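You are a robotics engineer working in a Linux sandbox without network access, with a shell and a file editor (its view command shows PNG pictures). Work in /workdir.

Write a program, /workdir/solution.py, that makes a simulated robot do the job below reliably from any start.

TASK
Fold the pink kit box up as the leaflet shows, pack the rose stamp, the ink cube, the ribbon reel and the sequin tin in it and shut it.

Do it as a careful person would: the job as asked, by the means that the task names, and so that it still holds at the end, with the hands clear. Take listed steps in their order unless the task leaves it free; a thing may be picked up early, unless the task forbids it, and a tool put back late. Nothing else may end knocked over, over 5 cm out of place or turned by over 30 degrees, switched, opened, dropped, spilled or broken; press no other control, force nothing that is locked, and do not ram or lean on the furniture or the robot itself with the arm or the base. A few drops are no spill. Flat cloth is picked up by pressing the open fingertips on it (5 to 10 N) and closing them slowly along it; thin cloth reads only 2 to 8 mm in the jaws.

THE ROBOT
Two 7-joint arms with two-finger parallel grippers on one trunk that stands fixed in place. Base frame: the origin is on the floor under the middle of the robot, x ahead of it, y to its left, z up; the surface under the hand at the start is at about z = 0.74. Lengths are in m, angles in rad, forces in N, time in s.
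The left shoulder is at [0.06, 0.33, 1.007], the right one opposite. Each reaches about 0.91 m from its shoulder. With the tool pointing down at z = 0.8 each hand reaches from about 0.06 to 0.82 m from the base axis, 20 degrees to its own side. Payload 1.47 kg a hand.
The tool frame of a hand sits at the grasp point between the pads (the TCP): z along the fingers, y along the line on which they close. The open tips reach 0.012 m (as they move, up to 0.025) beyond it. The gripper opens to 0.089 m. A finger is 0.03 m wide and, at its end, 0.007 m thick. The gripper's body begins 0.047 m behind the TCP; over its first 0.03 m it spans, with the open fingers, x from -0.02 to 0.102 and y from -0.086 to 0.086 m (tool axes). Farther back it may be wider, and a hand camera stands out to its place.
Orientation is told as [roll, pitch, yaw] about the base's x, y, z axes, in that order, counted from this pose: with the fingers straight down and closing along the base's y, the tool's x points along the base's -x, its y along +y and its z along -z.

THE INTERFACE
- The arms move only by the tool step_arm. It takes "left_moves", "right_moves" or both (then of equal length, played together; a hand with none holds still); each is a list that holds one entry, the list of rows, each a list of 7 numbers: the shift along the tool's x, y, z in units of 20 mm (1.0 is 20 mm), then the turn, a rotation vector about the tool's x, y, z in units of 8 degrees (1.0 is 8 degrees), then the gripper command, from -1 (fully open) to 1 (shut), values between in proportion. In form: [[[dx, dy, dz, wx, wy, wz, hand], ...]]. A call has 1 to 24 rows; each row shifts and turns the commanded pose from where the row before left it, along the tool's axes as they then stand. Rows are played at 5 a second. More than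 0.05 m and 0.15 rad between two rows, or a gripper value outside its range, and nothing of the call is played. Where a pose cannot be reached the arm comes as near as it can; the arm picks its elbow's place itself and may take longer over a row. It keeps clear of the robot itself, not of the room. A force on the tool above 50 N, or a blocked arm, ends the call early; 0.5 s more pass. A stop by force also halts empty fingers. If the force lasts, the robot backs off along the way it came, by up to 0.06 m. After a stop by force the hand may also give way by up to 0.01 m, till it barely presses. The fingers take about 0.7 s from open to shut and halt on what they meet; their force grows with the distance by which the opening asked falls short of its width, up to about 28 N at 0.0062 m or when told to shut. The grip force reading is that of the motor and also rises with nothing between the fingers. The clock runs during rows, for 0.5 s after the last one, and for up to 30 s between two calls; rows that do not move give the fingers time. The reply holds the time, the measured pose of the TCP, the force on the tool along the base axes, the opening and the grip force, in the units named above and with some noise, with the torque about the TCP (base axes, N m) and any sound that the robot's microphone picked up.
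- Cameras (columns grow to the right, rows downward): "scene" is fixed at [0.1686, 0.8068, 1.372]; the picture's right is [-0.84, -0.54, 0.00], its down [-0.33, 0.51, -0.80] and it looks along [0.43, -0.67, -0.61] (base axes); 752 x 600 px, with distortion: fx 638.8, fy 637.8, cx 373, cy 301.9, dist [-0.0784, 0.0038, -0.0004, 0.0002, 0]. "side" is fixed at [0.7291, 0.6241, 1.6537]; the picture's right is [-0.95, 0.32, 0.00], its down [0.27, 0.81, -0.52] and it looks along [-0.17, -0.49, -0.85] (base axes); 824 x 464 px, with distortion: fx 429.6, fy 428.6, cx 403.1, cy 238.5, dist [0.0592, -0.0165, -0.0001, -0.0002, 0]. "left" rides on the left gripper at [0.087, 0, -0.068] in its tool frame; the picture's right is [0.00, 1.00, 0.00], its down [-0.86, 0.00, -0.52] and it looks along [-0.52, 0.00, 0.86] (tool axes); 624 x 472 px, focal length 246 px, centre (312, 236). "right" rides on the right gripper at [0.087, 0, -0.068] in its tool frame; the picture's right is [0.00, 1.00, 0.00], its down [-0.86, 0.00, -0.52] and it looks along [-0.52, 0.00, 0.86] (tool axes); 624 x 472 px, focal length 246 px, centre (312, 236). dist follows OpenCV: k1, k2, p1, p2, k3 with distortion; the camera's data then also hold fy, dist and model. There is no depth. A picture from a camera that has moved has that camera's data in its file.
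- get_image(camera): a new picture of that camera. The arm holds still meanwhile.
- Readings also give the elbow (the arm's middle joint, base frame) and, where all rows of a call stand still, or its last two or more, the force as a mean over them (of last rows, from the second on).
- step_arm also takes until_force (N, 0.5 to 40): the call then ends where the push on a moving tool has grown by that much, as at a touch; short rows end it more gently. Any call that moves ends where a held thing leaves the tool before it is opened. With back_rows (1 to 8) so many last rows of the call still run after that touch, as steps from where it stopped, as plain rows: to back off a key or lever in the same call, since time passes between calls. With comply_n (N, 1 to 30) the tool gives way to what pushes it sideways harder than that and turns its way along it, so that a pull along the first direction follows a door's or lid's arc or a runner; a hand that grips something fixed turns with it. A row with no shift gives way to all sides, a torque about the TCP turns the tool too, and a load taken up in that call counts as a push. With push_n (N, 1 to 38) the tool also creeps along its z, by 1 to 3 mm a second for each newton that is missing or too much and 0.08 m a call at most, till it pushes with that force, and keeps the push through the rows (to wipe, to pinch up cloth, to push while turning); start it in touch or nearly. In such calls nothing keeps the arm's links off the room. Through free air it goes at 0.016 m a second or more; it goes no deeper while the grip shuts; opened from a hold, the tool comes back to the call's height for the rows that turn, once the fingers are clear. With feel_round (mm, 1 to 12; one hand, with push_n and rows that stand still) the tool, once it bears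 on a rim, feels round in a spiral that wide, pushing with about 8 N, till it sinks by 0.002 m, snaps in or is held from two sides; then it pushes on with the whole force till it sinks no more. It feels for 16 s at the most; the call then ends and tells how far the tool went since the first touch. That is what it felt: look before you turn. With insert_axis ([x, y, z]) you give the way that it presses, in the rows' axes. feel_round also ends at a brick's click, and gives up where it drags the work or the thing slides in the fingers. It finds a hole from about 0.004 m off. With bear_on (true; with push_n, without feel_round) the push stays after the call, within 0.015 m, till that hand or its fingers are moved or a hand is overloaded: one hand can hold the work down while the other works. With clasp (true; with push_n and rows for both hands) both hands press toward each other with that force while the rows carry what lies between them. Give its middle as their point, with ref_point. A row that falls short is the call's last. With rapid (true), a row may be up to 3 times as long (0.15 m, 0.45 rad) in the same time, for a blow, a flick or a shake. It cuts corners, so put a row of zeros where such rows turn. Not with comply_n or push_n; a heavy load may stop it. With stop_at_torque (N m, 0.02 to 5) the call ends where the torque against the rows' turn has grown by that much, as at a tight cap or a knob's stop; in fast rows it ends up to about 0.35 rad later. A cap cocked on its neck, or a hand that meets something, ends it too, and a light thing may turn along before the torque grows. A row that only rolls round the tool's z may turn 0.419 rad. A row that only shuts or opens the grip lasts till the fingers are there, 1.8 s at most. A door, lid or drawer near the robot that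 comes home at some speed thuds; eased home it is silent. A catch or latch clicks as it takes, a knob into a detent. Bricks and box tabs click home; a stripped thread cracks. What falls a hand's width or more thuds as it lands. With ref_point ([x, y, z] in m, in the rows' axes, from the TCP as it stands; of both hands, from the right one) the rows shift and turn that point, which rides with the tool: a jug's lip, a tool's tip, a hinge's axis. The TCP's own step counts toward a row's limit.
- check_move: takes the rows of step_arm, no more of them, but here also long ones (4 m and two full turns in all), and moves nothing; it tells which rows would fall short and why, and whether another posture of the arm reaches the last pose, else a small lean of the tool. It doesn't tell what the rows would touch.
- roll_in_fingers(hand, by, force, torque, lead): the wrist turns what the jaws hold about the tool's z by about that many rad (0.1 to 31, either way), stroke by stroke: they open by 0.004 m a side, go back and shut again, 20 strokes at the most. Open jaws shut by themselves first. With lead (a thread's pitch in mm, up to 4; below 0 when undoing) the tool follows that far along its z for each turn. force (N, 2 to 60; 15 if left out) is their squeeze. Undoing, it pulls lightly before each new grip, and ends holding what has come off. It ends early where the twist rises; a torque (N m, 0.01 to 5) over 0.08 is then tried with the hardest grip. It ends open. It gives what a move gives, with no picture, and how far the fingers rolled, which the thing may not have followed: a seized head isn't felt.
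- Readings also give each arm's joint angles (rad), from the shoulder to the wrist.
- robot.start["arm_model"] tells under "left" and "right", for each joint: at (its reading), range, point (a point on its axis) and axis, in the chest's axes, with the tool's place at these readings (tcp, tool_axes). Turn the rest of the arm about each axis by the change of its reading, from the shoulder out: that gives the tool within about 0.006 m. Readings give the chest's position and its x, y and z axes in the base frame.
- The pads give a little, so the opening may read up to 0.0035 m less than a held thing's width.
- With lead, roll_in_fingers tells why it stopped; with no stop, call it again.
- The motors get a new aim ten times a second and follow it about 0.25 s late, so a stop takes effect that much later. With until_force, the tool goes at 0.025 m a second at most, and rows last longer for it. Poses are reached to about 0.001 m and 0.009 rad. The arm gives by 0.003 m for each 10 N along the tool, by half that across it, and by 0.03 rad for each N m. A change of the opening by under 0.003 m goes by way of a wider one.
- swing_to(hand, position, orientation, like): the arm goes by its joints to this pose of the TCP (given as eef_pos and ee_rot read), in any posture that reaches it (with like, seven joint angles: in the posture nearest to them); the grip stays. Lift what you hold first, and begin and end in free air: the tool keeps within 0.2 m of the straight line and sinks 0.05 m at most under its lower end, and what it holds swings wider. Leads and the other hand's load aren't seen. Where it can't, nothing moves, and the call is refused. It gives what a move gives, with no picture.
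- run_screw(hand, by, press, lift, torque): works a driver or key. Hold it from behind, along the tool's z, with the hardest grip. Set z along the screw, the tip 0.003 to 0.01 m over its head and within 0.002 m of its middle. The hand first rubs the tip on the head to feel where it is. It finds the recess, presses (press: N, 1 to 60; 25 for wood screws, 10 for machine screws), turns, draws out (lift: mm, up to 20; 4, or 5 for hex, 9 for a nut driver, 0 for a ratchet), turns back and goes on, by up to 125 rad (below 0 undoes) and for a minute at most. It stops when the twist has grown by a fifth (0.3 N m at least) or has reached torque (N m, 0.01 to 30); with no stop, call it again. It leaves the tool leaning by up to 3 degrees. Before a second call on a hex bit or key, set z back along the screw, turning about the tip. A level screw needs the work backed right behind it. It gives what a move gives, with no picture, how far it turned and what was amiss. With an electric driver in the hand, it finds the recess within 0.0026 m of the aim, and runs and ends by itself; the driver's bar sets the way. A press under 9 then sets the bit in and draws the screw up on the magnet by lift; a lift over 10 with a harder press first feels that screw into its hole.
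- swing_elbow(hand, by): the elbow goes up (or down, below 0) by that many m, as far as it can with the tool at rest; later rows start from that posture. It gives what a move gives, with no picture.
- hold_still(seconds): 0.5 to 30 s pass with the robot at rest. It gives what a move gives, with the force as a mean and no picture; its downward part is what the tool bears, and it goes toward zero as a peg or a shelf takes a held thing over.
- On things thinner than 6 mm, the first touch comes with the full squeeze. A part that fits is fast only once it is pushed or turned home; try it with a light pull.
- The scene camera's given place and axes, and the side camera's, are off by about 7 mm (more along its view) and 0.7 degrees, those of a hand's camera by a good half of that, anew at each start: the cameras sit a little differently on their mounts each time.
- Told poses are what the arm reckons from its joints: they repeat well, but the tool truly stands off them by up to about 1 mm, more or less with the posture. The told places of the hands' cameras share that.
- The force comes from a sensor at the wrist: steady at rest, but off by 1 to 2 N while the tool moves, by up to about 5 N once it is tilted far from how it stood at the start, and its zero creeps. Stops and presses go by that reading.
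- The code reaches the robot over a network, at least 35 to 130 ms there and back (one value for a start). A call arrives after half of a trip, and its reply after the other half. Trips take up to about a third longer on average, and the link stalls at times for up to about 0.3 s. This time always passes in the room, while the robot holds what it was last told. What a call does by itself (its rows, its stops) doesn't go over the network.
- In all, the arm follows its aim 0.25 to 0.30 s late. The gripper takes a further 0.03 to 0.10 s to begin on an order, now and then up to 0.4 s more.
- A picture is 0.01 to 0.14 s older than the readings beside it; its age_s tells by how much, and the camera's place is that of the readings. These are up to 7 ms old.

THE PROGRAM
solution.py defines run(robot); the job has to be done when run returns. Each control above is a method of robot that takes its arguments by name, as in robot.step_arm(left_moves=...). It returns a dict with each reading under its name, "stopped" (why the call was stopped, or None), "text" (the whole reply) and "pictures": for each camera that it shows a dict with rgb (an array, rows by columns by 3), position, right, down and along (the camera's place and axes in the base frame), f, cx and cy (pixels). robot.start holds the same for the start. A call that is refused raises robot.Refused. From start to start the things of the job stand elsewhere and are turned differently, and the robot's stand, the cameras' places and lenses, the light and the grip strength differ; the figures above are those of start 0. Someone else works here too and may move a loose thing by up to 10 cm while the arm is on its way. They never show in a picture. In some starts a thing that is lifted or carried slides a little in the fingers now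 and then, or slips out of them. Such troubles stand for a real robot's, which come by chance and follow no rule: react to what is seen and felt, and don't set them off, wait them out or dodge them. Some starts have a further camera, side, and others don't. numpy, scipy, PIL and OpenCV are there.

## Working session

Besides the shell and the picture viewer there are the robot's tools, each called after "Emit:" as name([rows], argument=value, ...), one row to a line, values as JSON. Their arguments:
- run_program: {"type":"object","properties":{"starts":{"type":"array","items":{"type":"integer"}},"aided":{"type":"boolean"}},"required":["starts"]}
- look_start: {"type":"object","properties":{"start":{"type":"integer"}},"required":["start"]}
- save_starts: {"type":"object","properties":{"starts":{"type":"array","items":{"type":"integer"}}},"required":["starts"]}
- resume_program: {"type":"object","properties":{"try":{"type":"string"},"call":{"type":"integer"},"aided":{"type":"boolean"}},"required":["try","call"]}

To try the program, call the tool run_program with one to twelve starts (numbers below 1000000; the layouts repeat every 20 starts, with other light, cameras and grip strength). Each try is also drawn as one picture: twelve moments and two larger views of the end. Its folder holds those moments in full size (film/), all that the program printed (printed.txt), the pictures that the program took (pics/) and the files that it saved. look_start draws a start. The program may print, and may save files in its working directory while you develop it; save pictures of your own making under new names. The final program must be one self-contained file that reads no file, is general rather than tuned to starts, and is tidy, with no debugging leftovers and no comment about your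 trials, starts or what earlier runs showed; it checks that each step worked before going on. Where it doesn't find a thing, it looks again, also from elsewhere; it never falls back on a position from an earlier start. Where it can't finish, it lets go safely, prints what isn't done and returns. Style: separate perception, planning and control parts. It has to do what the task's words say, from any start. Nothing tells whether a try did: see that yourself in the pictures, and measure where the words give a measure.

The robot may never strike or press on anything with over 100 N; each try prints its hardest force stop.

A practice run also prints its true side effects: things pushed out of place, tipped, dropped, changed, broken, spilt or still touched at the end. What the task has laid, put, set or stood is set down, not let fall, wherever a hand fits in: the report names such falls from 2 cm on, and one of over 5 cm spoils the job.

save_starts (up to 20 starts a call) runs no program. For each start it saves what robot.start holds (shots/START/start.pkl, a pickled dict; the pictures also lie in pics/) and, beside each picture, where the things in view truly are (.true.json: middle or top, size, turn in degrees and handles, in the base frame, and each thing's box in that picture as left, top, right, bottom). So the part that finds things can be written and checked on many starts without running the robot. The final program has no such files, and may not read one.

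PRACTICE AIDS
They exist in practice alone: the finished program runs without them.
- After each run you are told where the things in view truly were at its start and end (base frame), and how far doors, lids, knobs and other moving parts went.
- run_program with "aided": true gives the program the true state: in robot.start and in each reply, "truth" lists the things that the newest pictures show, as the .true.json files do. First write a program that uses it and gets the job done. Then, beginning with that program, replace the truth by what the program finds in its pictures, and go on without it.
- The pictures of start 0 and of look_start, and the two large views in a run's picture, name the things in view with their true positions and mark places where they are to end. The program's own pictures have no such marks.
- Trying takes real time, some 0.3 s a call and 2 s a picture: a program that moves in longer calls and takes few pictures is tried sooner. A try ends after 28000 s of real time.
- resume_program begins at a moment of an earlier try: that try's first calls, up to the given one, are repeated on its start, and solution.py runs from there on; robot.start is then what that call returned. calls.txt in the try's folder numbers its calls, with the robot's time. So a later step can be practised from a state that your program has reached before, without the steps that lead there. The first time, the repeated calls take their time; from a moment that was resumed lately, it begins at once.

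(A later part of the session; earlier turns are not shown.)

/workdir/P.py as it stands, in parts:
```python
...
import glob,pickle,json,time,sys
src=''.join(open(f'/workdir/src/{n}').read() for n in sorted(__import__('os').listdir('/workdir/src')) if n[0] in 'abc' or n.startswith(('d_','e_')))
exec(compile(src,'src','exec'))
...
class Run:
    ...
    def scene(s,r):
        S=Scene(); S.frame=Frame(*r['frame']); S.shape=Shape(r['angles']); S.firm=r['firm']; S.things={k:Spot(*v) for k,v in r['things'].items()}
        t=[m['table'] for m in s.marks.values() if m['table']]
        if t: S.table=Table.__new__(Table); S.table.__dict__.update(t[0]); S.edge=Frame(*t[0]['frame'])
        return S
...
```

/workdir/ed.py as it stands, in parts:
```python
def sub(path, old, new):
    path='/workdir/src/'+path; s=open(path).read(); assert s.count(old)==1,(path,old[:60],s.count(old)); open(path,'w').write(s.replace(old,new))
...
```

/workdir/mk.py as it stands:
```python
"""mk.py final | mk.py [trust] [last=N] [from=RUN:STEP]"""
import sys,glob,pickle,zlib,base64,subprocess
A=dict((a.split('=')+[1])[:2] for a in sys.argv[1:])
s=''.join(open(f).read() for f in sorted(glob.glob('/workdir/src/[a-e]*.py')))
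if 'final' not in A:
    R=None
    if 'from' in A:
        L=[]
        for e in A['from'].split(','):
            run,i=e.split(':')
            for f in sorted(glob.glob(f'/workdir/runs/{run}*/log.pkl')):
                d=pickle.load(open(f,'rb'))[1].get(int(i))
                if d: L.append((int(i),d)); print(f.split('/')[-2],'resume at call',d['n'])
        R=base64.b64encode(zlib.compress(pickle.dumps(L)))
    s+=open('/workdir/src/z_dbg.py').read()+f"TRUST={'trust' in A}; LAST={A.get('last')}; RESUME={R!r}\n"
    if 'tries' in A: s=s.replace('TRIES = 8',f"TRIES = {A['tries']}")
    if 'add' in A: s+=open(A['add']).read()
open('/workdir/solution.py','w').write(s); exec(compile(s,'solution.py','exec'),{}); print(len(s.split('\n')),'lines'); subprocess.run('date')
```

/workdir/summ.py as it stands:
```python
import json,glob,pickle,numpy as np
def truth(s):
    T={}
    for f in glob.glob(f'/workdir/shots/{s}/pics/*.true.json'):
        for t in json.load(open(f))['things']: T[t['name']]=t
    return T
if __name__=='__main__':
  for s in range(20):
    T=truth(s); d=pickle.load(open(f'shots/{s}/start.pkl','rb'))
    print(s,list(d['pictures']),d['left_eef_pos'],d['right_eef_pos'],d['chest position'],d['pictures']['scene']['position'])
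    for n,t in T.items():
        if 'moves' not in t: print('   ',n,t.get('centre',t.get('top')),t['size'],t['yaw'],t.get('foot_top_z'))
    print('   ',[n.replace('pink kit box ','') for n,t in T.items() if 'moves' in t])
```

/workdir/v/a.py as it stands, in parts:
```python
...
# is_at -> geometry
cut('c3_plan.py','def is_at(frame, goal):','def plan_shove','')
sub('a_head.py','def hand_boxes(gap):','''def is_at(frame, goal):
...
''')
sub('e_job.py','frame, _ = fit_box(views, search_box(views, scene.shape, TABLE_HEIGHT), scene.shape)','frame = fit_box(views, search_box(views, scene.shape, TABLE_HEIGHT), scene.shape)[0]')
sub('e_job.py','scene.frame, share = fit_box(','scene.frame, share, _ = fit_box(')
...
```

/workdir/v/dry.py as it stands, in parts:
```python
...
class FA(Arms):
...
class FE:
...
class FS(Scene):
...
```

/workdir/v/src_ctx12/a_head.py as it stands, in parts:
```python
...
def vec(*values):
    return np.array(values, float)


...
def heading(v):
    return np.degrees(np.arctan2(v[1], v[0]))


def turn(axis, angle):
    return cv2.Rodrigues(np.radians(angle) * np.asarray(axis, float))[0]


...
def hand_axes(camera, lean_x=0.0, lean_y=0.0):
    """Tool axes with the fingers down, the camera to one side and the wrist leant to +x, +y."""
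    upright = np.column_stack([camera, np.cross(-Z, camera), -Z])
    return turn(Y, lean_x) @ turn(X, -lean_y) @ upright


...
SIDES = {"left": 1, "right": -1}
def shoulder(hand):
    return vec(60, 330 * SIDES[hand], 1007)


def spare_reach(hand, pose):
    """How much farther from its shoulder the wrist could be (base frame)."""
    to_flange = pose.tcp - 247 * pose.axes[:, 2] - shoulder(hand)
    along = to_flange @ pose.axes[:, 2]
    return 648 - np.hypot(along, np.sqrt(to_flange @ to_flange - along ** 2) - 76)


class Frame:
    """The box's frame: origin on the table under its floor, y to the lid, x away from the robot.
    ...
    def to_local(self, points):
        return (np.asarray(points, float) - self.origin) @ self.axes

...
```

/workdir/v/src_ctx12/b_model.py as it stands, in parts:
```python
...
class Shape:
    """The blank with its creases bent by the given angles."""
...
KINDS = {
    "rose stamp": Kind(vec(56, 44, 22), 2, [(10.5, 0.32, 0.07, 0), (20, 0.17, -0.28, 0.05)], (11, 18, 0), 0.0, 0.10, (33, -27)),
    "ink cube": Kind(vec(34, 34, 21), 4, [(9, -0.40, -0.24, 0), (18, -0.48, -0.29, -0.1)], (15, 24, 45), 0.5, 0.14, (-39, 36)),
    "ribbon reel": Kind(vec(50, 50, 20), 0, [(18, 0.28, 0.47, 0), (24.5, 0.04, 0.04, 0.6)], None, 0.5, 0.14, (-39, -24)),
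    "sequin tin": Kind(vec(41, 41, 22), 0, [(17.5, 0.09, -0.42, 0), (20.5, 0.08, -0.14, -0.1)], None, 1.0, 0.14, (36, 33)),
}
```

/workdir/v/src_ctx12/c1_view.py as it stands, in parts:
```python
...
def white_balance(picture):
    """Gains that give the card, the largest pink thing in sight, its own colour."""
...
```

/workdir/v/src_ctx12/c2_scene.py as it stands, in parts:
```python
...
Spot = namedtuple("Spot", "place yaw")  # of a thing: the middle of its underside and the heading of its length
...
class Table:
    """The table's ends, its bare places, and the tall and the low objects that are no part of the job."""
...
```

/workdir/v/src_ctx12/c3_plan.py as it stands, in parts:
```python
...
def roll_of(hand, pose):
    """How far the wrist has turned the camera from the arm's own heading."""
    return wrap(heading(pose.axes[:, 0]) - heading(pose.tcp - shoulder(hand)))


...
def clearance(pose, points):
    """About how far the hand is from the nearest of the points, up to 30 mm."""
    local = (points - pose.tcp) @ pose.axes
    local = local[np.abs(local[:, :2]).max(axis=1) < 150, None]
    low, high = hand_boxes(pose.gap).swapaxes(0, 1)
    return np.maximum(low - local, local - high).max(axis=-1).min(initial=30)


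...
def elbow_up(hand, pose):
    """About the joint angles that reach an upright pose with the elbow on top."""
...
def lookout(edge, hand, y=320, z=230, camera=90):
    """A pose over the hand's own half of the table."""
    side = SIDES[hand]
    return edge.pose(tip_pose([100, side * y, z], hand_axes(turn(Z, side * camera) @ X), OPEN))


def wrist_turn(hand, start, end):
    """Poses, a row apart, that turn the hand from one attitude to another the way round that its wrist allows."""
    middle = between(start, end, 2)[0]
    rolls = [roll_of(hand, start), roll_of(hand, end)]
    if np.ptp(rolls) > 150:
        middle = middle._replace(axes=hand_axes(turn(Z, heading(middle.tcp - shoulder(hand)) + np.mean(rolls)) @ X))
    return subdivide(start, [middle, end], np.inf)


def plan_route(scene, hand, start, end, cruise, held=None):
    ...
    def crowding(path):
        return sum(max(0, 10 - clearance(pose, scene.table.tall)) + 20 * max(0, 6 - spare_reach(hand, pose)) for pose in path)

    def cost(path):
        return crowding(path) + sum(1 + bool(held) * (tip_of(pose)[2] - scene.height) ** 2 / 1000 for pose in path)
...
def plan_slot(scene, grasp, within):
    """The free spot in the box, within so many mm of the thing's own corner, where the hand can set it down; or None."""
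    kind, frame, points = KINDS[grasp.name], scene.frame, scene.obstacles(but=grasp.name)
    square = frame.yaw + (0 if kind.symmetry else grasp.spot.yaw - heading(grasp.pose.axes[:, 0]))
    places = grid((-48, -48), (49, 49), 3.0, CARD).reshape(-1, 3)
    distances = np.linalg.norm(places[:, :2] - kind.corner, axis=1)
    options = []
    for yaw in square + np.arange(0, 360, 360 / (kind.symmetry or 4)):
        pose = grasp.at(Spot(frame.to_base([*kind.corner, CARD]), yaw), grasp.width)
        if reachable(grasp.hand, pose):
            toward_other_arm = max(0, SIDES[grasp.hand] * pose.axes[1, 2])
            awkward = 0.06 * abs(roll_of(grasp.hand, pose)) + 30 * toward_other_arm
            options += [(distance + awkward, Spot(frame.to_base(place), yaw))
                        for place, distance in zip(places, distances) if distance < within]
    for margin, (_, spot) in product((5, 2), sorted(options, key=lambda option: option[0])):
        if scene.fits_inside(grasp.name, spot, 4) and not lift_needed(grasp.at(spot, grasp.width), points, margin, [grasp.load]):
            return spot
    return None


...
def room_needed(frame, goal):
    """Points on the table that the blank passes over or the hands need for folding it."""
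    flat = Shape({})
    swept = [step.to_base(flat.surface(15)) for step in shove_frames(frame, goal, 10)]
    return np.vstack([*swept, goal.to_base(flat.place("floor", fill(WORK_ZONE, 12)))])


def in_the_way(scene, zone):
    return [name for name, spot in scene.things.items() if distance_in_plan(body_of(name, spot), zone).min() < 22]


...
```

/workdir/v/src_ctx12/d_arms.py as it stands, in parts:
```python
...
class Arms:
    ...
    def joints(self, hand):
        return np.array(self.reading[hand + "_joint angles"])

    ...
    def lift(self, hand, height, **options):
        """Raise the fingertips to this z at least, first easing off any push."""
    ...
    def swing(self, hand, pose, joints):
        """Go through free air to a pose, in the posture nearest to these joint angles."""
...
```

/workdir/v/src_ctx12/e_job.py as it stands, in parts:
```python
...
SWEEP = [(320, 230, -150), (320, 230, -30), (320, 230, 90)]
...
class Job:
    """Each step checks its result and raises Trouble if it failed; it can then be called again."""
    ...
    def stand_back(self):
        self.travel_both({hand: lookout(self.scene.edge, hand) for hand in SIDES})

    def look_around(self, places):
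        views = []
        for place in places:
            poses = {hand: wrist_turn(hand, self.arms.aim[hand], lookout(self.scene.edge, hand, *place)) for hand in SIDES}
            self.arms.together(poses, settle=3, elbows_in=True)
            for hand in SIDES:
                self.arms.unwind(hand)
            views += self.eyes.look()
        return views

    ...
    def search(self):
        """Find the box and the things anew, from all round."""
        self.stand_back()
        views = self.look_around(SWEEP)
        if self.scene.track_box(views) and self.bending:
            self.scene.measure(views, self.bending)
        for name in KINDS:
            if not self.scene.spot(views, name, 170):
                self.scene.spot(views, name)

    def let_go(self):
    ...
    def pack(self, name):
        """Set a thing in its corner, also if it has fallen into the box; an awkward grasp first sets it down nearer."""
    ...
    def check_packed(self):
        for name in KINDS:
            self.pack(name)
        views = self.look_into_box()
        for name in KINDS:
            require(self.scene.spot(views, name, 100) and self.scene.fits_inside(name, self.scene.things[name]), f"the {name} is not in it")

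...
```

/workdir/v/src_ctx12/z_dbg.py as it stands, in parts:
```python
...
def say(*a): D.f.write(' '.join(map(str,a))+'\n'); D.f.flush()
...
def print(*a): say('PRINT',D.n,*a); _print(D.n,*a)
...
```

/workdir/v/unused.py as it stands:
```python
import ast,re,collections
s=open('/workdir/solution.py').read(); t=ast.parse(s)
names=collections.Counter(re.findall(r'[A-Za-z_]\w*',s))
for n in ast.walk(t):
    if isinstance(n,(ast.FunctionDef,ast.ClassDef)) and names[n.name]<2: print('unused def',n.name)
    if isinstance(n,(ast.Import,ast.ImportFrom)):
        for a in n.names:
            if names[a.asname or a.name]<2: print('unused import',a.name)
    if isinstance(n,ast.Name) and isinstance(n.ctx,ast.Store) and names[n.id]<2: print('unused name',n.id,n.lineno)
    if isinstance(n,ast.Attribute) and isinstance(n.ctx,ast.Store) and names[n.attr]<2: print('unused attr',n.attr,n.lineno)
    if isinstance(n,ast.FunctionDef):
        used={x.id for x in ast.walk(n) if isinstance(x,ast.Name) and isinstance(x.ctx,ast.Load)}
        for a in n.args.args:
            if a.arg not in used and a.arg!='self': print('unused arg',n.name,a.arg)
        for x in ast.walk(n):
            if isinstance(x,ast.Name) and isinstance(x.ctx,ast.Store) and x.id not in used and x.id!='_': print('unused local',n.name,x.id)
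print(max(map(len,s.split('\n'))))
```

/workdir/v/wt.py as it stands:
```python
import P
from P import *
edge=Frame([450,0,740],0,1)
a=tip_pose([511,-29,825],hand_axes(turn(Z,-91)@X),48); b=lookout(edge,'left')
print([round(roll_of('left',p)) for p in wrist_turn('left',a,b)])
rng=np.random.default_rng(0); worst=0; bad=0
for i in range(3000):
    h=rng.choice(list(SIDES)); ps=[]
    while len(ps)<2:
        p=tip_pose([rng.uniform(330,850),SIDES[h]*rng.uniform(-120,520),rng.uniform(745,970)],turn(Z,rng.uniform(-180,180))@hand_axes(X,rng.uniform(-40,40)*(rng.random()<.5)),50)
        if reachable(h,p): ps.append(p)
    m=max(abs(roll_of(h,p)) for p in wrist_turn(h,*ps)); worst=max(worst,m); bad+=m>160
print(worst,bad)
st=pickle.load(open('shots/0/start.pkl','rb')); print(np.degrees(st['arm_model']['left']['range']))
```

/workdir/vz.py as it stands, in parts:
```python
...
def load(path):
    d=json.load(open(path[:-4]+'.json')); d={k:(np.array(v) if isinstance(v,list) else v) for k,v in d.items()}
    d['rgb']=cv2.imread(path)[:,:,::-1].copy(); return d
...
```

```bash
cd /workdir && cat > v/e.py <<'EOF'
import sys; sys.path.insert(0,'/workdir')
from ed import sub
sub('c3_plan.py','''    rolls = [roll_of(hand, start), roll_of(hand, end)]
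    if np.ptp(rolls) > 150:
        middle = middle._replace(axes=hand_axes(turn(Z, heading(middle.tcp - shoulder(hand)) + np.mean(rolls)) @ X))
''','''    cameras = [heading(pose.tcp - shoulder(hand)) + roll_of(hand, pose) for pose in (start, end)]
    if np.ptp(cameras) > 150:
        middle = middle._replace(axes=hand_axes(turn(Z, np.mean(cameras)) @ X))
''')
sub('c3_plan.py','''        return sum(max(0, 10 - clearance(pose, scene.table.tall)) + 20 * max(0, 6 - spare_reach(hand, pose)) for pose in path)
''','''        return sum(max(0, 10 - clearance(pose, scene.table.tall))
                   + 20 * max(0, 6 - spare_reach(hand, pose), abs(roll_of(hand, pose)) - 160) for pose in path)
''')
sub('e_job.py','''    def look_around(self, places):
''','''    def swing_back(self, *place):
        """Swing both arms through free air to their lookouts, elbows up."""
        for hand in SIDES:
            pose = lookout(self.scene.edge, hand, *place)
            self.arms.swing(hand, pose, elbow_up(hand, pose))

    def look_around(self, places):
''')
sub('e_job.py','''        self.stand_back()
        views = self.look_around(SWEEP)
''','''        try:
            self.stand_back()
        except Trouble:
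            for hand in SIDES:
                self.arms.lift(hand, self.scene.height + 240, elbows_in=True)
            self.swing_back()
        views = self.look_around(SWEEP)
''')
sub('e_job.py','''        for hand in SIDES:
            pose = lookout(scene.edge, hand, 215, 190)
            arms.swing(hand, pose, elbow_up(hand, pose))
        views += ''','''        self.swing_back(215, 190)
        views += ''')
EOF
./py v/e.py; ./py v/wt.py | head -2
cat > v/add_232.py <<'EOF'
_restore=restore
def restore(j,d):
    _restore(j,d); j.arms.aim={h:j.arms.pose(h) for h in SIDES}; s=j.scene; z=s.height
    s.frame=j.goal=Frame([542,-9,z],-1,1)
    s.things={n:Spot(vec(x,y,z+3),a) for n,(x,y,a) in zip(KINDS,[(577,-39,-1),(507,14,90),(553,30,0),(511,-29,0)])}
    for h in SIDES:
        j.eyes.mounts[h]*=0; j.eyes.gains[h]=np.array(GAINS[h])
    say({h:(j.arms.joints(h),roll_of(h,j.arms.pose(h)),j.arms.pose(h).tcp) for h in SIDES})
EOF
cat > v/g.py <<'EOF'
import P
from P import *
G={}
for h in SIDES:
    f=sorted(glob.glob(f'runs/074_start232/pics/*_{h}.png'))[0]; p=json.load(open(f[:-3]+'json')); p['rgb']=cv2.imread(f)[...,::-1]; G[h]=white_balance(p).tolist()
print('GAINS=',G)
EOF
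./py v/g.py >> v/add_232.py; tail -1 v/add_232.py; ./py mk.py from=065_start112:18 add=v/add_232.py
```

```text
[-47, -41, -35, -29, -24, -18, -12, -7, -1, 4, 10, 15, 21, 26, 32, 37, 43, 48, 54, 59, 64, 70, 75, 80, 86, 91]
145.45585266329877 0
GAINS= {'left': [0.9798902554913684, 1.0, 1.0658374035506823], 'right': [1.000878542868091, 1.0, 1.041999984212394]}
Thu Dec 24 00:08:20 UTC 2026
065_start112 resume at call 501
1820 lines
```

Emit:
resume_program(try="074_start232", call=563, aided=true)

```text
start 232: the program ran to its end; ended at 1232 s after 128 calls; force stops 0; side effects: none; picture: runs/075_start232/film.png
truly, at the start (base frame, m): pink kit box middle [0.639, -0.079, 0.741], turned 10.0 degrees; rose stamp middle [0.728, -0.427, 0.751], turned -86.0 degrees; pink kit box inside top [0.639, -0.077, 0.743], turned 10.0 degrees; ink cube middle [0.692, 0.365, 0.75], turned 88.0 degrees; ribbon reel middle [0.549, -0.31, 0.75], turned 59.0 degrees; sequin tin middle [0.617, 0.391, 0.751], turned 91.0 degrees; pink kit box left lid wing middle [0.503, 0.129, 0.741], turned to 0.0 degrees (shut 90.0, open 0.0); pink kit box lid flap middle [0.584, 0.246, 0.741], turned to 0.0 degrees (shut 90.0, open 0.0); pink kit box lid middle [0.602, 0.142, 0.741], turned to 0.0 degrees (shut 90.0, open 0.0); pink kit box left back ear middle [0.512, 0.015, 0.741], turned to 0.0 degrees (shut 90.0, open 0.0); pink kit box left front ear middle [0.551, -0.211, 0.741], turned to -0.0 degrees (shut 90.0, open 0.0); pink kit box left side middle [0.531, -0.097, 0.741], turned to 0.0 degrees (shut 90.0, open 0.0); pink kit box back wall middle [0.62, 0.034, 0.741], turned to -0.0 degrees (shut 90.0, open 0.0); pink kit box right lid wing middle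 [0.699, 0.162, 0.741], turned to 0.0 degrees (shut 90.0, open 0.0); pink kit box front wall middle [0.659, -0.192, 0.741], turned to -0.0 degrees (shut 90.0, open 0.0); pink kit box wall top middle [0.663, -0.221, 0.741], turned to -0.0 degrees (shut 90.0, open 0.0)
truly, at the end (base frame, m): pink kit box middle [0.542, -0.002, 0.741], turned -1.0 degrees; rose stamp middle [0.576, -0.033, 0.754], turned -2.0 degrees; pink kit box inside top [0.542, 0.0, 0.743], turned -1.0 degrees; ink cube middle [0.507, 0.021, 0.753], turned 89.0 degrees; ribbon reel middle [0.554, 0.037, 0.753], turned 60.0 degrees; sequin tin middle [0.51, -0.022, 0.754], turned 0.0 degrees; pink kit box wall top middle [0.54, -0.088, 0.793], turned to 85.0 degrees (shut 90.0, open 0.0); pink kit box front wall middle [0.54, -0.091, 0.767], turned to 89.5 degrees (shut 90.0, open 0.0); pink kit box back wall middle [0.544, 0.087, 0.767], turned to 89.0 degrees (shut 90.0, open 0.0); pink kit box inner wall middle [0.54, -0.084, 0.768], turned to 94.2 degrees (shut 90.0, open 0.0); pink kit box lid flap middle [0.54, -0.08, 0.772], turned to 89.2 degrees (shut 90.0, open 0.0); pink kit box right front ear middle [0.595, -0.089, 0.767], turned to 89.6 degrees (shut 90.0, open 0.0); pink kit box left back ear middle [0.489, 0.085, 0.767], turned to 89.5 degrees (shut 90.0, open 0.0); pink kit box right back ear middle [0.6, 0.082, 0.767], turned to 89.5 degrees (shut 90.0, open 0.0); pink kit box left front ear middle [0.485, -0.087, 0.767], turned to 89.6 degrees (shut 90.0, open 0.0); wild rose die middle [0.604, 0.593, 0.776], turned -65.0 degrees
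truly, parts that move: pink kit box left lid wing turns from 90 (shut) to 0 (open) degrees: 0 at the start, 0 to 149.6 on the way, 89.3 at the end; pink kit box lid flap turns from 90 (shut) to 0 (open) degrees: 0 at the start, 0 to 118.4 on the way, 89.2 at the end; pink kit box lid turns from 90 (shut) to 0 (open) degrees: 0 at the start, -0.7 to 90.7 on the way, 90.7 at the end; pink kit box left back ear turns from 90 (shut) to 0 (open) degrees: 0 at the start, -24.5 to 159.9 on the way, 89.5 at the end; pink kit box left front ear turns from 90 (shut) to 0 (open) degrees: -0 at the start, -24.5 to 159.5 on the way, 89.6 at the end; pink kit box left side turns from 90 (shut) to 0 (open) degrees: 0 at the start, 0 to 144.9 on the way, 88.9 at the end; pink kit box back wall turns from 90 (shut) to 0 (open) degrees: -0 at the start, -0.2 to 90.5 on the way, 89 at the end; pink kit box right lid wing turns from 90 (shut) to 0 (open) degrees: 0 at the start, 0 to 153.4 on the way, 91.7 at the end
502 Could not see all four things in the box: a pose was out of reach
555 Could not shut the lid: the box does not stay in its place
629 DONE t 1232
```

```bash
cd /workdir && grep -v "look_around" runs/075_start232/log.txt | head -75 | cut -c1-260; head -8 runs/075_start232/elbow.txt | cut -c1-130
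```

```text
{'left': (array([-0.675,  1.649,  2.018,  1.874, -1.506,  2.023, -3.061]), np.float64(137.03077288879433), array([530. , 149.3, 912.7])), 'right': (array([ 0.422,  0.058, -0.408,  1.932,  0.021,  1.157,  1.571]), np.float64(-90.82768299432145), array([ 548.5, 
STEP 18 see all four things in the box call 501 t 0
 502 travel_both/travel l -14.8,158.1,160.4 g88.3/0 F0.6,0.5,0.0 b542,-9,-1 WT=85 BW=37 FL=40 LW=89 RW=92 LS=89 RS=89 LBE=85 RBE=85
  [502] left hand out of reach, approached as far as the arm can: row 2 (row 2: joint 7 at its end (1 is at the shoulder); short by 0.017 m and 0.122 rad)
PRINT 502 Could not see all four things in the box: a pose was out of reach
 503 travel_both/travel l -14.9,158.1,160.4 g88.3/0 F0.6,0.5,-0.1  
  [503] left hand out of reach, approached as far as the arm can: row 2 (row 2: joint 7 at its end (1 is at the shoulder); short by 0.017 m and 0.122 rad)
 504 search/lift l -15.6,158.8,239.8 g88.3/0 F0.5,0.4,-0.5  
 505 search/lift r 11.5,-311.3,239.6 g86.4/0 F-1.2,-0.6,1.0  
 506 SWING left 128.1,328.0,1296.8 off 0.3,0.7,0.0
 507 SWING right 127.0,-323.1,1297.1 off -0.1,-0.3,-0.5
FIT 531 544.8,-11.0,-1.2 q0.97 err 2.8,-2.0,-0.2 
SPOT 531 rose stamp 582.5,-42.0 err 5.5,-3.0 2
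SPOT 531 ink cube 508.5,25.0 err 1.5,11.0 2
SPOT 531 ribbon reel 556.0,32.5 err 3.0,2.5 0
SPOT 531 sequin tin 512.0,-18.5 err 1.0,10.5 0
 532 travel_both/travel l -4.6,331.0,229.9 g88.3/0 F0.4,0.5,-0.5  
 533 travel_both/travel r 3.0,-262.0,213.0 g86.4/0 F-0.9,-0.5,1.2  
 534 travel_both/travel r -3.0,-202.4,192.7 g86.4/0 F-1.0,-0.8,1.3  
 535 travel_both/travel r -10.1,-131.5,169.9 g86.4/0 F-1.2,-0.4,1.2  
 536 travel_both/travel r -17.4,-61.1,146.0 g86.4/0 F-1.4,-0.4,1.2  
 537 travel_both/travel r -22.4,-13.6,129.9 g86.4/0 F-1.3,-0.5,1.2  
FIT 539 538.4,-10.0,-1.0 q0.98 err -3.6,-1.0,-0.0 
SPOT 539 rose stamp 580.0,-35.0 err 3.0,4.0 2
SPOT 539 ink cube 509.5,18.0 err 2.5,4.0 -5
SPOT 539 ribbon reel 556.0,32.5 err 3.0,2.5 0
SPOT 539 sequin tin 505.5,-28.5 err -5.5,0.5 0
STEP 19 shut the lid call 539 t 1074
 540 travel_both/travel r -13.0,-60.5,106.6 g44.5/0 F-1.5,-0.5,1.0  
 541 travel_both/travel r -3.7,-106.3,82.6 g0.0/22 F-1.2,-0.8,0.8  
 542 travel_both/travel r 1.0,-151.8,69.9 g0.0/23 F-1.2,-0.8,1.1  
 543 travel_both/travel r 1.2,-150.8,61.7 g0.0/23 F-1.4,-0.3,1.1  
 544 travel_both/travel l 1.9,331.2,146.4 g19.2/0 F0.1,0.3,0.1  
 545 travel_both/travel l 0.2,332.2,123.2 g0.0/23 F0.2,0.3,-0.3  
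FIT 547 549.6,2.5,-1.7 q0.75 err 7.6,11.5,-0.7 
 548 travel_both/travel l 0.5,332.3,123.4 g0.0/22 F0.3,0.4,-0.4  
 549 travel_both/travel r 1.5,-150.9,61.2 g0.0/23 F-1.4,-0.7,1.2  
FIT 551 539.3,1.8,-1.2 q0.77 err -2.7,10.8,-0.2 
 552 travel_both/travel r 1.1,-151.1,61.6 g0.0/23 F-1.4,-0.6,1.3  
 553 travel_both/travel l 0.8,331.6,123.3 g0.0/22 F0.7,0.2,-0.5  
FIT 555 549.7,2.0,-1.8 q0.86 err 7.7,11.0,-0.8 
PRINT 555 Could not shut the lid: the box does not stay in its place
 556 let_go/lift r -7.5,-151.7,110.4 g0.0/23 F-1.4,-0.4,1.0  
 557 travel_both/travel r -1.0,-224.5,157.0 g74.4/0 F-1.0,-0.6,1.0  
 558 travel_both/travel r 6.0,-297.8,211.8 g88.3/0 F-1.1,-0.4,1.0  
 559 travel_both/travel r 8.7,-321.2,229.1 g88.3/0 F-1.2,-0.3,1.3  
 560 travel_both/travel l -11.4,323.7,194.3 g64.0/0 F0.4,0.8,-0.5  
 561 travel_both/travel l -12.7,317.9,229.7 g88.8/0 F0.4,0.4,-0.2  
FIT 585 544.7,-11.1,-1.2 q0.98 err 2.7,-2.1,-0.2 
SPOT 585 rose stamp 582.0,-42.5 err 5.0,-3.5 3
SPOT 585 ink cube 508.5,24.5 err 1.5,10.5 1
SPOT 585 ribbon reel 556.0,33.0 err 3.0,3.0 0
SPOT 585 sequin tin 512.0,-18.5 err 1.0,10.5 0
 586 travel_both/travel l 0.6,331.6,153.6 g25.6/0 F-0.0,0.7,0.0  
 587 travel_both/travel l 0.7,332.7,123.4 g0.0/22 F-0.0,0.5,-0.1  
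 588 travel_both/travel r 6.8,-251.1,173.8 g29.6/0 F-1.2,-0.4,1.3  
 589 travel_both/travel r 1.8,-187.7,102.4 g0.0/22 F-0.9,-0.6,1.2  
 590 travel_both/travel r -0.3,-151.3,61.1 g0.0/23 F-1.2,-0.4,1.0  
 591 travel_both/travel r -0.3,-151.4,61.3 g0.0/23 F-1.2,-0.7,0.9  
FIT 593 548.7,2.7,-1.3 q0.74 err 6.7,11.7,-0.3 
 594 travel_both/travel l 0.6,332.7,123.5 g0.0/23 F0.1,0.2,0.2  
 595 travel_both/travel r -0.7,-151.3,61.3 g0.0/23 F-1.2,-0.3,1.3  
FIT 597 549.0,2.0,-1.5 q0.81 err 7.0,11.0,-0.5 
 598 shut r -0.4,-102.7,30.7 g0.0/23 F-0.9,-0.6,1.0 b543,3,-1 
 599 shut l 0.6,232.1,139.7 g0.0/23 F0.3,0.4,-0.1 b542,3,-1 FL=49
 600 shut l 1.1,103.2,180.0 g9.9/0 F0.5,0.8,-0.5 b543,3,-1 LID=6
 601 shut l 1.7,53.0,63.3 g88.8/0 F0.6,0.0,1.3 b542,2,-1 BW=90 LID=67 LBE=90 RBE=90
 602 shut l 2.3,50.3,65.3 g88.8/0 F0.6,3.0,-0.3  
 603 shut r -0.0,-138.9,82.4 g0.0/23 F-1.1,-0.3,1.5 b542,-1,-1 
 604 shut r -0.6,-78.1,59.6 g0.0/22 F-0.3,-2.9,1.2  BW=89 FL=116
 605 shut l 2.4,47.2,62.8 g89.0/1 F-2.4,3.6,7.4 r -0.6,-80.6,59.6 g0.0/22 F-0.6,-4.0,1.2 b543,-1,-1 LID=71 FL=118
 606 shut l 2.8,46.8,56.6 g89.0/2 F0.5,1.9,3.2 r 0.1,-90.8,60.1 g0.0/22 F-0.9,-2.2,-0.2  LID=79 FL=107
 607 shut r -0.1,-113.7,98.2 g0.0/22 F-0.9,-0.5,0.9 b542,-2,-1 FL=94
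 608 shut l 1.4,46.6,48.7 g88.8/0 F-0.2,1.1,1.6  LID=88 FL=92
 609 shut r -0.7,-79.5,61.3 g0.0/23 F-1.0,-0.7,1.4  
502 step_arm l 530.0,149.3,912.7 yaw -64 el 319.2,477.1,1006.9 q -0.7,1.6,2.0,1.9,-1.5,2.0,-3.1 r 548.5,-320.4,983.4 yaw 90 el 128
503 step_arm l 529.9,149.3,912.7 yaw -64 el 319.2,477.1,1006.9 q -0.7,1.6,2.0,1.9,-1.5,2.0,-3.1 r 548.5,-320.4,983.4 yaw 90 el 128
504 step_arm l 529.2,150.1,992.1 yaw -64 el 327.9,453.8,1044.0 q -0.6,1.5,2.2,1.7,-1.4,2.1,-3.1 r 548.5,-320.3,983.4 yaw 90 el 128
505 step_arm l 529.3,150.2,991.9 yaw -64 el 327.9,453.8,1044.0 q -0.6,1.5,2.2,1.7,-1.4,2.1,-3.1 r 548.1,-320.4,992.7 yaw 90 el 125
506 swing_to l 547.3,320.7,982.1 yaw -90 el 128.1,328.0,1296.8 q 0.1,0.1,-0.0,1.9,-0.0,1.2,1.6 r 548.1,-320.3,992.6 yaw 90 el 125.
507 swing_to l 547.2,320.1,981.9 yaw -90 el 128.1,328.0,1296.8 q 0.1,0.1,-0.0,1.9,-0.0,1.2,1.6 r 546.9,-320.3,981.6 yaw 90 el 127.
508 step_arm l 547.0,320.2,982.2 yaw -125 el 125.9,328.1,1296.9 q 0.1,0.0,-0.0,1.9,0.0,1.2,1.0 r 546.9,-320.0,982.2 yaw 128 el 126
509 step_arm l 547.0,320.2,982.2 yaw -161 el 126.9,328.0,1297.0 q 0.0,0.0,-0.0,1.9,0.0,1.2,0.4 r 547.1,-320.3,982.1 yaw 165 el 126
```

```bash
cd /workdir && for d in runs/071* runs/065*; do awk '/STEP 19/,0' $d/log.txt | grep FIT | head -1 | cut -c1-70; done
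cat > v/slots.py <<'EOF'
import P
from P import *
import importlib.util
from multiprocessing import Pool
N=eval(sys.argv[1]); sys.argv=['x']
spec=importlib.util.spec_from_file_location('dry','/workdir/v/dry.py'); D=importlib.util.module_from_spec(spec); spec.loader.exec_module(D)
M14={}
for d in sorted(glob.glob('/workdir/runs/0[67]*/log.pkl')):
    m=pickle.load(open(d,'rb'))[1]
    if 14 in m and 0 in m: M14[int(d.split('/')[-2].split('start')[1])%20]=m[14]
def one(seed):
    ks=sorted(M14); k=ks[seed%len(ks)]; m=M14[k]; rng=np.random.default_rng(seed)
    S=D.FS(); t=m['table']; S.table=Table.__new__(Table); S.table.__dict__.update(t); S.edge=Frame(*t['frame']); S.frame=Frame(*m['frame']); S.shape=Shape(m['angles'])
    S.things={n:Spot(*v) for n,v in m['things'].items()}
    if seed>=len(ks):
        for _ in range(20):
            f=Frame([S.frame.origin[0],-rng.uniform(5,85)*S.frame.lid_side,S.height],S.frame.yaw,S.frame.lid_side)
            if not in_the_way(S,room_needed(f,f)): S.frame=f; break
        S.things={n:Spot(v.place+rng.normal(0,4,3)*(1,1,0),v.yaw+rng.normal(0,8)*bool(KINDS[n].symmetry)) for n,v in S.things.items()}
    J=Job.__new__(Job); J.scene=S; J.eyes=D.FE(); J.holding=J.bending=J.carried=None; J.arms=A=D.FA({h:lookout(S.edge,h) for h in SIDES}); J.goal=S.frame
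    moves=[]; mt=J.move_thing
    def w(n,c): moves.append(n.split()[1][0]); return mt(n,c)
    J.move_thing=w; out=''; t0=time.process_time()
    try:
        for n in KINDS: J.pack(n)
        J.check_packed()
    except Trouble as e: out=f'FAIL {e}'
    off=[S.frame.to_local(S.things[n].place)[:2]-KINDS[n].corner for n in KINDS]
    roll=max(abs(roll_of(h,p)) for i,h,p,c in A.log); reach=min(spare_reach(h,p) for i,h,p,c in A.log)
    return f"#{seed} L{k} y{S.frame.origin[1]:.0f} {''.join(moves)} "+' '.join(f'{a:.0f},{b:.0f}' for a,b in off)+f' roll{roll:.0f} reach{reach:.0f} {time.process_time()-t0:.0f}s {out}', len(moves)>4 or out or np.abs(off).max()>9.5 or roll>160 or reach<0
R=Pool(2).map(one,N,1)
for s,b in R:
    if b: print(s)
print(len(R),sorted(M14))
EOF
time ./py v/slots.py "range(90)"
```

```text
FIT 479 393.3,-80.5,0.3 q0.95 err -0.7,1.5,-0.7 
FIT 565 502.6,-5.5,-1.2 q1.00 err -0.4,0.5,-0.2 
FIT 676 504.0,2.7,-1.6 q0.97 err -1.0,1.7,0.4 
FIT 754 397.9,-7.0,-0.2 q0.98 err 0.9,3.0,-0.2 
FIT 677 491.4,-8.3,-1.2 q0.97 err -1.6,3.7,-0.2 
FIT 651 446.4,-9.2,-0.7 q0.96 err -0.6,0.8,0.3 
FIT 485 447.7,11.3,-0.9 q1.00 err -0.3,1.3,-0.9 
FIT 543 545.1,-11.4,0.6 q0.99 err 0.1,0.6,0.6 
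FIT 481 391.1,-79.7,0.5 q0.90 err -0.9,1.3,-0.5 
FIT 495 396.9,-76.2,0.4 q0.89 err 0.9,2.8,-0.6 
FIT 514 548.3,-80.2,-0.1 q0.98 err 0.3,0.8,-0.1 
FIT 464 396.9,-79.6,1.4 q0.86 err -1.1,-0.6,0.4 
FIT 520 541.7,-75.7,-1.7 q0.88 err -2.3,2.3,-0.7 
FIT 483 443.6,-78.2,-0.0 q0.82 err -0.4,1.8,-0.0 
FIT 500 498.6,-80.9,0.5 q0.90 err -0.4,2.1,0.5 
FIT 489 498.5,-8.1,-1.2 q0.83 err -0.5,0.9,-0.2 
FIT 501 496.1,-81.6,-0.0 q0.81 err 0.1,-0.6,-0.0 
FIT 491 445.0,-79.8,0.0 q0.81 err -1.0,1.2,0.0 
#37 L2 y-61 scrrtt 0,-0 3,-12 51,63 -54,-63 roll128 reach69 109s 
#78 L7 y-78 scrtt 0,0 0,0 0,-0 -18,0 roll157 reach23 15s 
90 [0, 2, 3, 4, 5, 6, 7, 9, 10, 11, 12, 13, 14, 15, 16, 17, 18, 19]
real	8m19.922s
user	15m6.306s
sys	1m12.610s
```

```bash
cd /workdir && cat > v/e.py <<'EOF'
import sys; sys.path.insert(0,'/workdir')
from ed import sub
sub('c3_plan.py','''    distances = np.linalg.norm(places[:, :2] - kind.corner, axis=1)
''','''    distances = np.linalg.norm((places[:, :2] - kind.corner) * (1, 2.5), axis=1)  # the fingers need their room along y
''')
EOF
./py v/e.py; time ./py v/slots.py "[37,78,*range(90,170)]"
```

```text
#37 L2 y-61 sccrt 0,-0 18,-0 0,0 0,0 roll125 reach75 12s 
#78 L7 y-78 scrtt 0,0 0,0 0,-0 -18,0 roll157 reach23 14s 
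82 [0, 2, 3, 4, 5, 6, 7, 9, 10, 11, 12, 13, 14, 15, 16, 17, 18, 19]
real	6m41.436s
user	12m13.201s
sys	0m53.457s
```

```bash
cd /workdir && time ./py v/dry.py "range(60)"
```

```text
#4 T14 e397 w496 ls1 gy-10 wall9:12
#8 T14 e397 w496 ls1 gy-10 wall9:12
#12 T9 e397 w548 ls1 gy-50 wall14:12
#35 T14 e397 w496 ls1 gy-10 wall9:12 wall16:12
#38 T4 e299 w544 ls1 gy-10 high15:-103
#40 T14 e397 w496 ls1 gy-10 wall9:12
#42 T14 e397 w496 ls1 gy-10 wall9:12
53 clean of 60
real	5m50.665s
user	10m57.463s
sys	0m35.521s
```

```bash
cd /workdir && ./py mk.py final && ./py v/unused.py && cp solution.py v/final_076.py && rm -rf v/src_ctx12 && cp -r src v/src_ctx12
```

```text
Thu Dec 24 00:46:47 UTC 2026
1724 lines
142
```

Emit:
run_program(starts=[252,220,221,224,226,228,234,235,237,238])

```text
start 252: the program ran to its end; ended at 941 s after 529 calls; force stops 0; side effects: none; picture: runs/076_start252/film.png
truly, at the start (base frame, m): pink kit box middle [0.639, -0.079, 0.741], turned 10.0 degrees; rose stamp middle [0.728, -0.427, 0.751], turned -86.0 degrees; pink kit box inside top [0.639, -0.077, 0.743], turned 10.0 degrees; ink cube middle [0.692, 0.365, 0.75], turned 88.0 degrees; ribbon reel middle [0.549, -0.31, 0.75], turned 59.0 degrees; sequin tin middle [0.617, 0.391, 0.751], turned 91.0 degrees; pink kit box left lid wing middle [0.503, 0.129, 0.741], turned to 0.0 degrees (shut 90.0, open 0.0); pink kit box left front ear middle [0.551, -0.211, 0.741], turned to -0.0 degrees (shut 90.0, open 0.0); pink kit box lid flap middle [0.584, 0.246, 0.741], turned to 0.0 degrees (shut 90.0, open 0.0); pink kit box lid middle [0.602, 0.142, 0.741], turned to 0.0 degrees (shut 90.0, open 0.0); pink kit box left side middle [0.531, -0.097, 0.741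], turned to 0.0 degrees (shut 90.0, open 0.0); pink kit box left back ear middle [0.512, 0.015, 0.741], turned to 0.0 degrees (shut 90.0, open 0.0); pink kit box back wall middle [0.62, 0.034, 0.741], turned to -0.0 degrees (shut 90.0, open 0.0); pink kit box front wall middle [0.659, -0.192, 0.741], turned to -0.0 degrees (shut 90.0, open 0.0); pink kit box wall top middle [0.663, -0.221, 0.741], turned to -0.0 degrees (shut 90.0, open 0.0); pink kit box inner wall middle [0.668, -0.249, 0.741], turned to -0.0 degrees (shut 90.0, open 0.0)
truly, at the end (base frame, m): pink kit box middle [0.551, -0.082, 0.741], turned -1.0 degrees; rose stamp middle [0.584, -0.113, 0.754], turned 0.0 degrees; pink kit box inside top [0.551, -0.08, 0.743], turned -1.0 degrees; ink cube middle [0.512, -0.045, 0.753], turned 90.0 degrees; ribbon reel middle [0.511, -0.107, 0.753], turned 59.0 degrees; sequin tin middle [0.583, -0.05, 0.754], turned 90.0 degrees; pink kit box wall top middle [0.55, -0.168, 0.793], turned to 86.5 degrees (shut 90.0, open 0.0); pink kit box front wall middle [0.55, -0.172, 0.767], turned to 89.4 degrees (shut 90.0, open 0.0); pink kit box lid flap middle [0.55, -0.16, 0.772], turned to 87.8 degrees (shut 90.0, open 0.0); pink kit box inner wall middle [0.55, -0.164, 0.768], turned to 92.7 degrees (shut 90.0, open 0.0); pink kit box right front ear middle [0.605, -0.169, 0.767], turned to 89.6 degrees (shut 90.0, open 0.0); pink kit box left front ear middle [0.495, -0.168, 0.767], turned to 89.6 degrees (shut 90.0, open 0.0); pink kit box lid middle [0.551, -0.075, 0.793], turned to 91.9 degrees (shut 90.0, open 0.0); pink kit box right lid wing middle [0.63, -0.08, 0.773], turned to 91.6 degrees (shut 90.0, open 0.0); pink kit box left lid wing middle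 [0.471, -0.078, 0.773], turned to 89.3 degrees (shut 90.0, open 0.0); pink kit box right side middle [0.635, -0.083, 0.767], turned to 89.2 degrees (shut 90.0, open 0.0)
truly, parts that move: pink kit box left lid wing turns from 90 (shut) to 0 (open) degrees: 0 at the start, 0 to 149.6 on the way, 89.3 at the end; pink kit box left front ear turns from 90 (shut) to 0 (open) degrees: -0 at the start, -27.9 to 159.3 on the way, 89.6 at the end; pink kit box lid flap turns from 90 (shut) to 0 (open) degrees: 0 at the start, 0 to 118.5 on the way, 87.8 at the end; pink kit box lid turns from 90 (shut) to 0 (open) degrees: 0 at the start, -0.4 to 92.1 on the way, 91.9 at the end; pink kit box left side turns from 90 (shut) to 0 (open) degrees: 0 at the start, 0 to 146.6 on the way, 89.2 at the end; pink kit box left back ear turns from 90 (shut) to 0 (open) degrees: 0 at the start, -27.9 to 158.8 on the way, 89.4 at the end; pink kit box back wall turns from 90 (shut) to 0 (open) degrees: -0 at the start, -0.2 to 90.5 on the way, 87.8 at the end; pink kit box front wall turns from 90 (shut) to 0 (open) degrees: -0 at the start, -0.1 to 91 on the way, 89.4 at the end
The box is folded, packed and shut.

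start 220: the program ran to its end; ended at 986 s after 591 calls; force stops 0; side effects: none; picture: runs/076_start220/film.png
truly, at the start (base frame, m): pink kit box middle [0.524, 0.054, 0.741], turned -1.0 degrees; rose stamp middle [0.633, -0.256, 0.751], turned -27.0 degrees; pink kit box inside top [0.524, 0.055, 0.743], turned -1.0 degrees; ink cube middle [0.712, 0.473, 0.75], turned -23.0 degrees; ribbon reel middle [0.706, -0.349, 0.75], turned 157.0 degrees; sequin tin middle [0.699, 0.368, 0.751], turned -4.0 degrees; pink kit box inner wall middle [0.521, -0.118, 0.741], turned to -0.0 degrees (shut 90.0, open 0.0); pink kit box left front ear middle [0.412, -0.059, 0.741], turned to -0.0 degrees (shut 90.0, open 0.0); pink kit box wall top middle [0.521, -0.09, 0.741], turned to -0.0 degrees (shut 90.0, open 0.0); pink kit box front wall middle [0.522, -0.061, 0.741], turned to -0.0 degrees (shut 90.0, open 0.0); wild rose die middle [0.554, 0.643, 0.776], turned -65.0 degrees; tulip die middle [0.554, 0.715, 0.776], turned -65.0 degrees; pink kit box left side middle [0.414, 0.056, 0.741], turned to -0.0 degrees (shut 90.0, open 0.0); pink kit box right front ear middle [0.631, -0.063, 0.741], turned to -0.0 degrees (shut 90.0, open 0.0); teacup die middle [0.555, 0.787, 0.776], turned -55.0 degrees; heart die middle [0.629, 0.645, 0.776], turned -117.0 degrees
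truly, at the end (base frame, m): pink kit box middle [0.494, -0.016, 0.741], turned 1.0 degrees; rose stamp middle [0.527, -0.045, 0.754], turned 1.0 degrees; pink kit box inside top [0.494, -0.015, 0.743], turned 1.0 degrees; ink cube middle [0.451, 0.018, 0.753], turned -89.0 degrees; ribbon reel middle [0.455, -0.044, 0.753], turned 157.0 degrees; sequin tin middle [0.53, 0.016, 0.754], turned -48.0 degrees; pink kit box wall top middle [0.495, -0.102, 0.793], turned to 87.1 degrees (shut 90.0, open 0.0); pink kit box front wall middle [0.496, -0.106, 0.767], turned to 89.4 degrees (shut 90.0, open 0.0); pink kit box inner wall middle [0.495, -0.098, 0.768], turned to 92.1 degrees (shut 90.0, open 0.0); pink kit box lid flap middle [0.495, -0.094, 0.772], turned to 87.9 degrees (shut 90.0, open 0.0); pink kit box left front ear middle [0.44, -0.103, 0.767], turned to 89.6 degrees (shut 90.0, open 0.0); pink kit box right front ear middle [0.551, -0.101, 0.767], turned to 89.6 degrees (shut 90.0, open 0.0); pink kit box back wall middle [0.493, 0.074, 0.767], turned to 88.0 degrees (shut 90.0, open 0.0); pink kit box right back ear middle [0.549, 0.071, 0.767], turned to 89.5 degrees (shut 90.0, open 0.0); pink kit box lid middle [0.494, -0.01, 0.793], turned to 91.8 degrees (shut 90.0, open 0.0); pink kit box left lid wing middle [0.415, -0.014, 0.773], turned to 90.7 degrees (shut 90.0, open 0.0)
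truly, parts that move: pink kit box inner wall turns from 90 (shut) to 0 (open) degrees: -0 at the start, -0 to 100.4 on the way, 92.1 at the end; pink kit box left front ear turns from 90 (shut) to 0 (open) degrees: -0 at the start, -23.9 to 158.7 on the way, 89.6 at the end; pink kit box wall top turns from 90 (shut) to 0 (open) degrees: -0 at the start, -0.8 to 97.4 on the way, 87.1 at the end; pink kit box front wall turns from 90 (shut) to 0 (open) degrees: -0 at the start, -0.1 to 91.5 on the way, 89.4 at the end; pink kit box left side turns from 90 (shut) to 0 (open) degrees: -0 at the start, -0 to 144.7 on the way, 89.2 at the end; pink kit box right front ear turns from 90 (shut) to 0 (open) degrees: -0 at the start, -24.2 to 158.1 on the way, 89.6 at the end; pink kit box back wall turns from 90 (shut) to 0 (open) degrees: -0 at the start, -0.2 to 90.5 on the way, 88 at the end; pink kit box lid turns from 90 (shut) to 0 (open) degrees: 0 at the start, -0.5 to 92.3 on the way, 91.8 at the end
The box is folded, packed and shut.

start 221: the program ran to its end; ended at 969 s after 573 calls; force stops 0; side effects: none; picture: runs/076_start221/film.png
truly, at the start (base frame, m): pink kit box middle [0.602, 0.02, 0.741], turned 28.0 degrees; rose stamp middle [0.581, -0.246, 0.751], turned -69.0 degrees; pink kit box inside top [0.601, 0.021, 0.743], turned 28.0 degrees; ink cube middle [0.538, 0.414, 0.75], turned 71.0 degrees; ribbon reel middle [0.684, -0.296, 0.75], turned -28.0 degrees; sequin tin middle [0.605, 0.447, 0.751], turned -49.0 degrees; pink kit box left side middle [0.506, -0.032, 0.741], turned to 0.0 degrees (shut 90.0, open 0.0); pink kit box left front ear middle [0.56, -0.133, 0.741], turned to -0.0 degrees (shut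 90.0, open 0.0); pink kit box lid middle [0.496, 0.217, 0.741], turned to -0.0 degrees (shut 90.0, open 0.0); pink kit box lid flap middle [0.447, 0.31, 0.741], turned to 0.0 degrees (shut 90.0, open 0.0); pink kit box left lid wing middle [0.407, 0.173, 0.741], turned to 0.0 degrees (shut 90.0, open 0.0); pink kit box right lid wing middle [0.582, 0.267, 0.741], turned to 0.0 degrees (shut 90.0, open 0.0); pink kit box left back ear middle [0.452, 0.069, 0.741], turned to 0.0 degrees (shut 90.0, open 0.0); pink kit box back wall middle [0.548, 0.121, 0.741], turned to -0.0 degrees (shut 90.0, open 0.0); pink kit box front wall middle [0.657, -0.081, 0.741], turned to -0.0 degrees (shut 90.0, open 0.0); pink kit box wall top middle [0.67, -0.107, 0.741], turned to -0.0 degrees (shut 90.0, open 0.0)
truly, at the end (base frame, m): pink kit box middle [0.541, -0.015, 0.741], turned 0.0 degrees; rose stamp middle [0.575, -0.045, 0.754], turned 0.0 degrees; pink kit box inside top [0.541, -0.014, 0.743], turned 0.0 degrees; ink cube middle [0.493, 0.02, 0.753], turned 91.0 degrees; ribbon reel middle [0.502, -0.042, 0.753], turned -27.0 degrees; sequin tin middle [0.573, 0.017, 0.754], turned -48.0 degrees; pink kit box wall top middle [0.541, -0.101, 0.793], turned to 83.6 degrees (shut 90.0, open 0.0); pink kit box front wall middle [0.541, -0.105, 0.767], turned to 89.5 degrees (shut 90.0, open 0.0); pink kit box lid flap middle [0.541, -0.094, 0.773], turned to 88.3 degrees (shut 90.0, open 0.0); pink kit box inner wall middle [0.541, -0.098, 0.768], turned to 96.0 degrees (shut 90.0, open 0.0); pink kit box right front ear middle [0.596, -0.101, 0.767], turned to 89.6 degrees (shut 90.0, open 0.0); pink kit box left front ear middle [0.486, -0.102, 0.767], turned to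 89.6 degrees (shut 90.0, open 0.0); pink kit box back wall middle [0.54, 0.074, 0.767], turned to 88.5 degrees (shut 90.0, open 0.0); pink kit box right back ear middle [0.596, 0.071, 0.767], turned to 89.5 degrees (shut 90.0, open 0.0); pink kit box left back ear middle [0.484, 0.07, 0.767], turned to 89.5 degrees (shut 90.0, open 0.0); pink kit box lid middle [0.541, -0.009, 0.793], turned to 91.1 degrees (shut 90.0, open 0.0)
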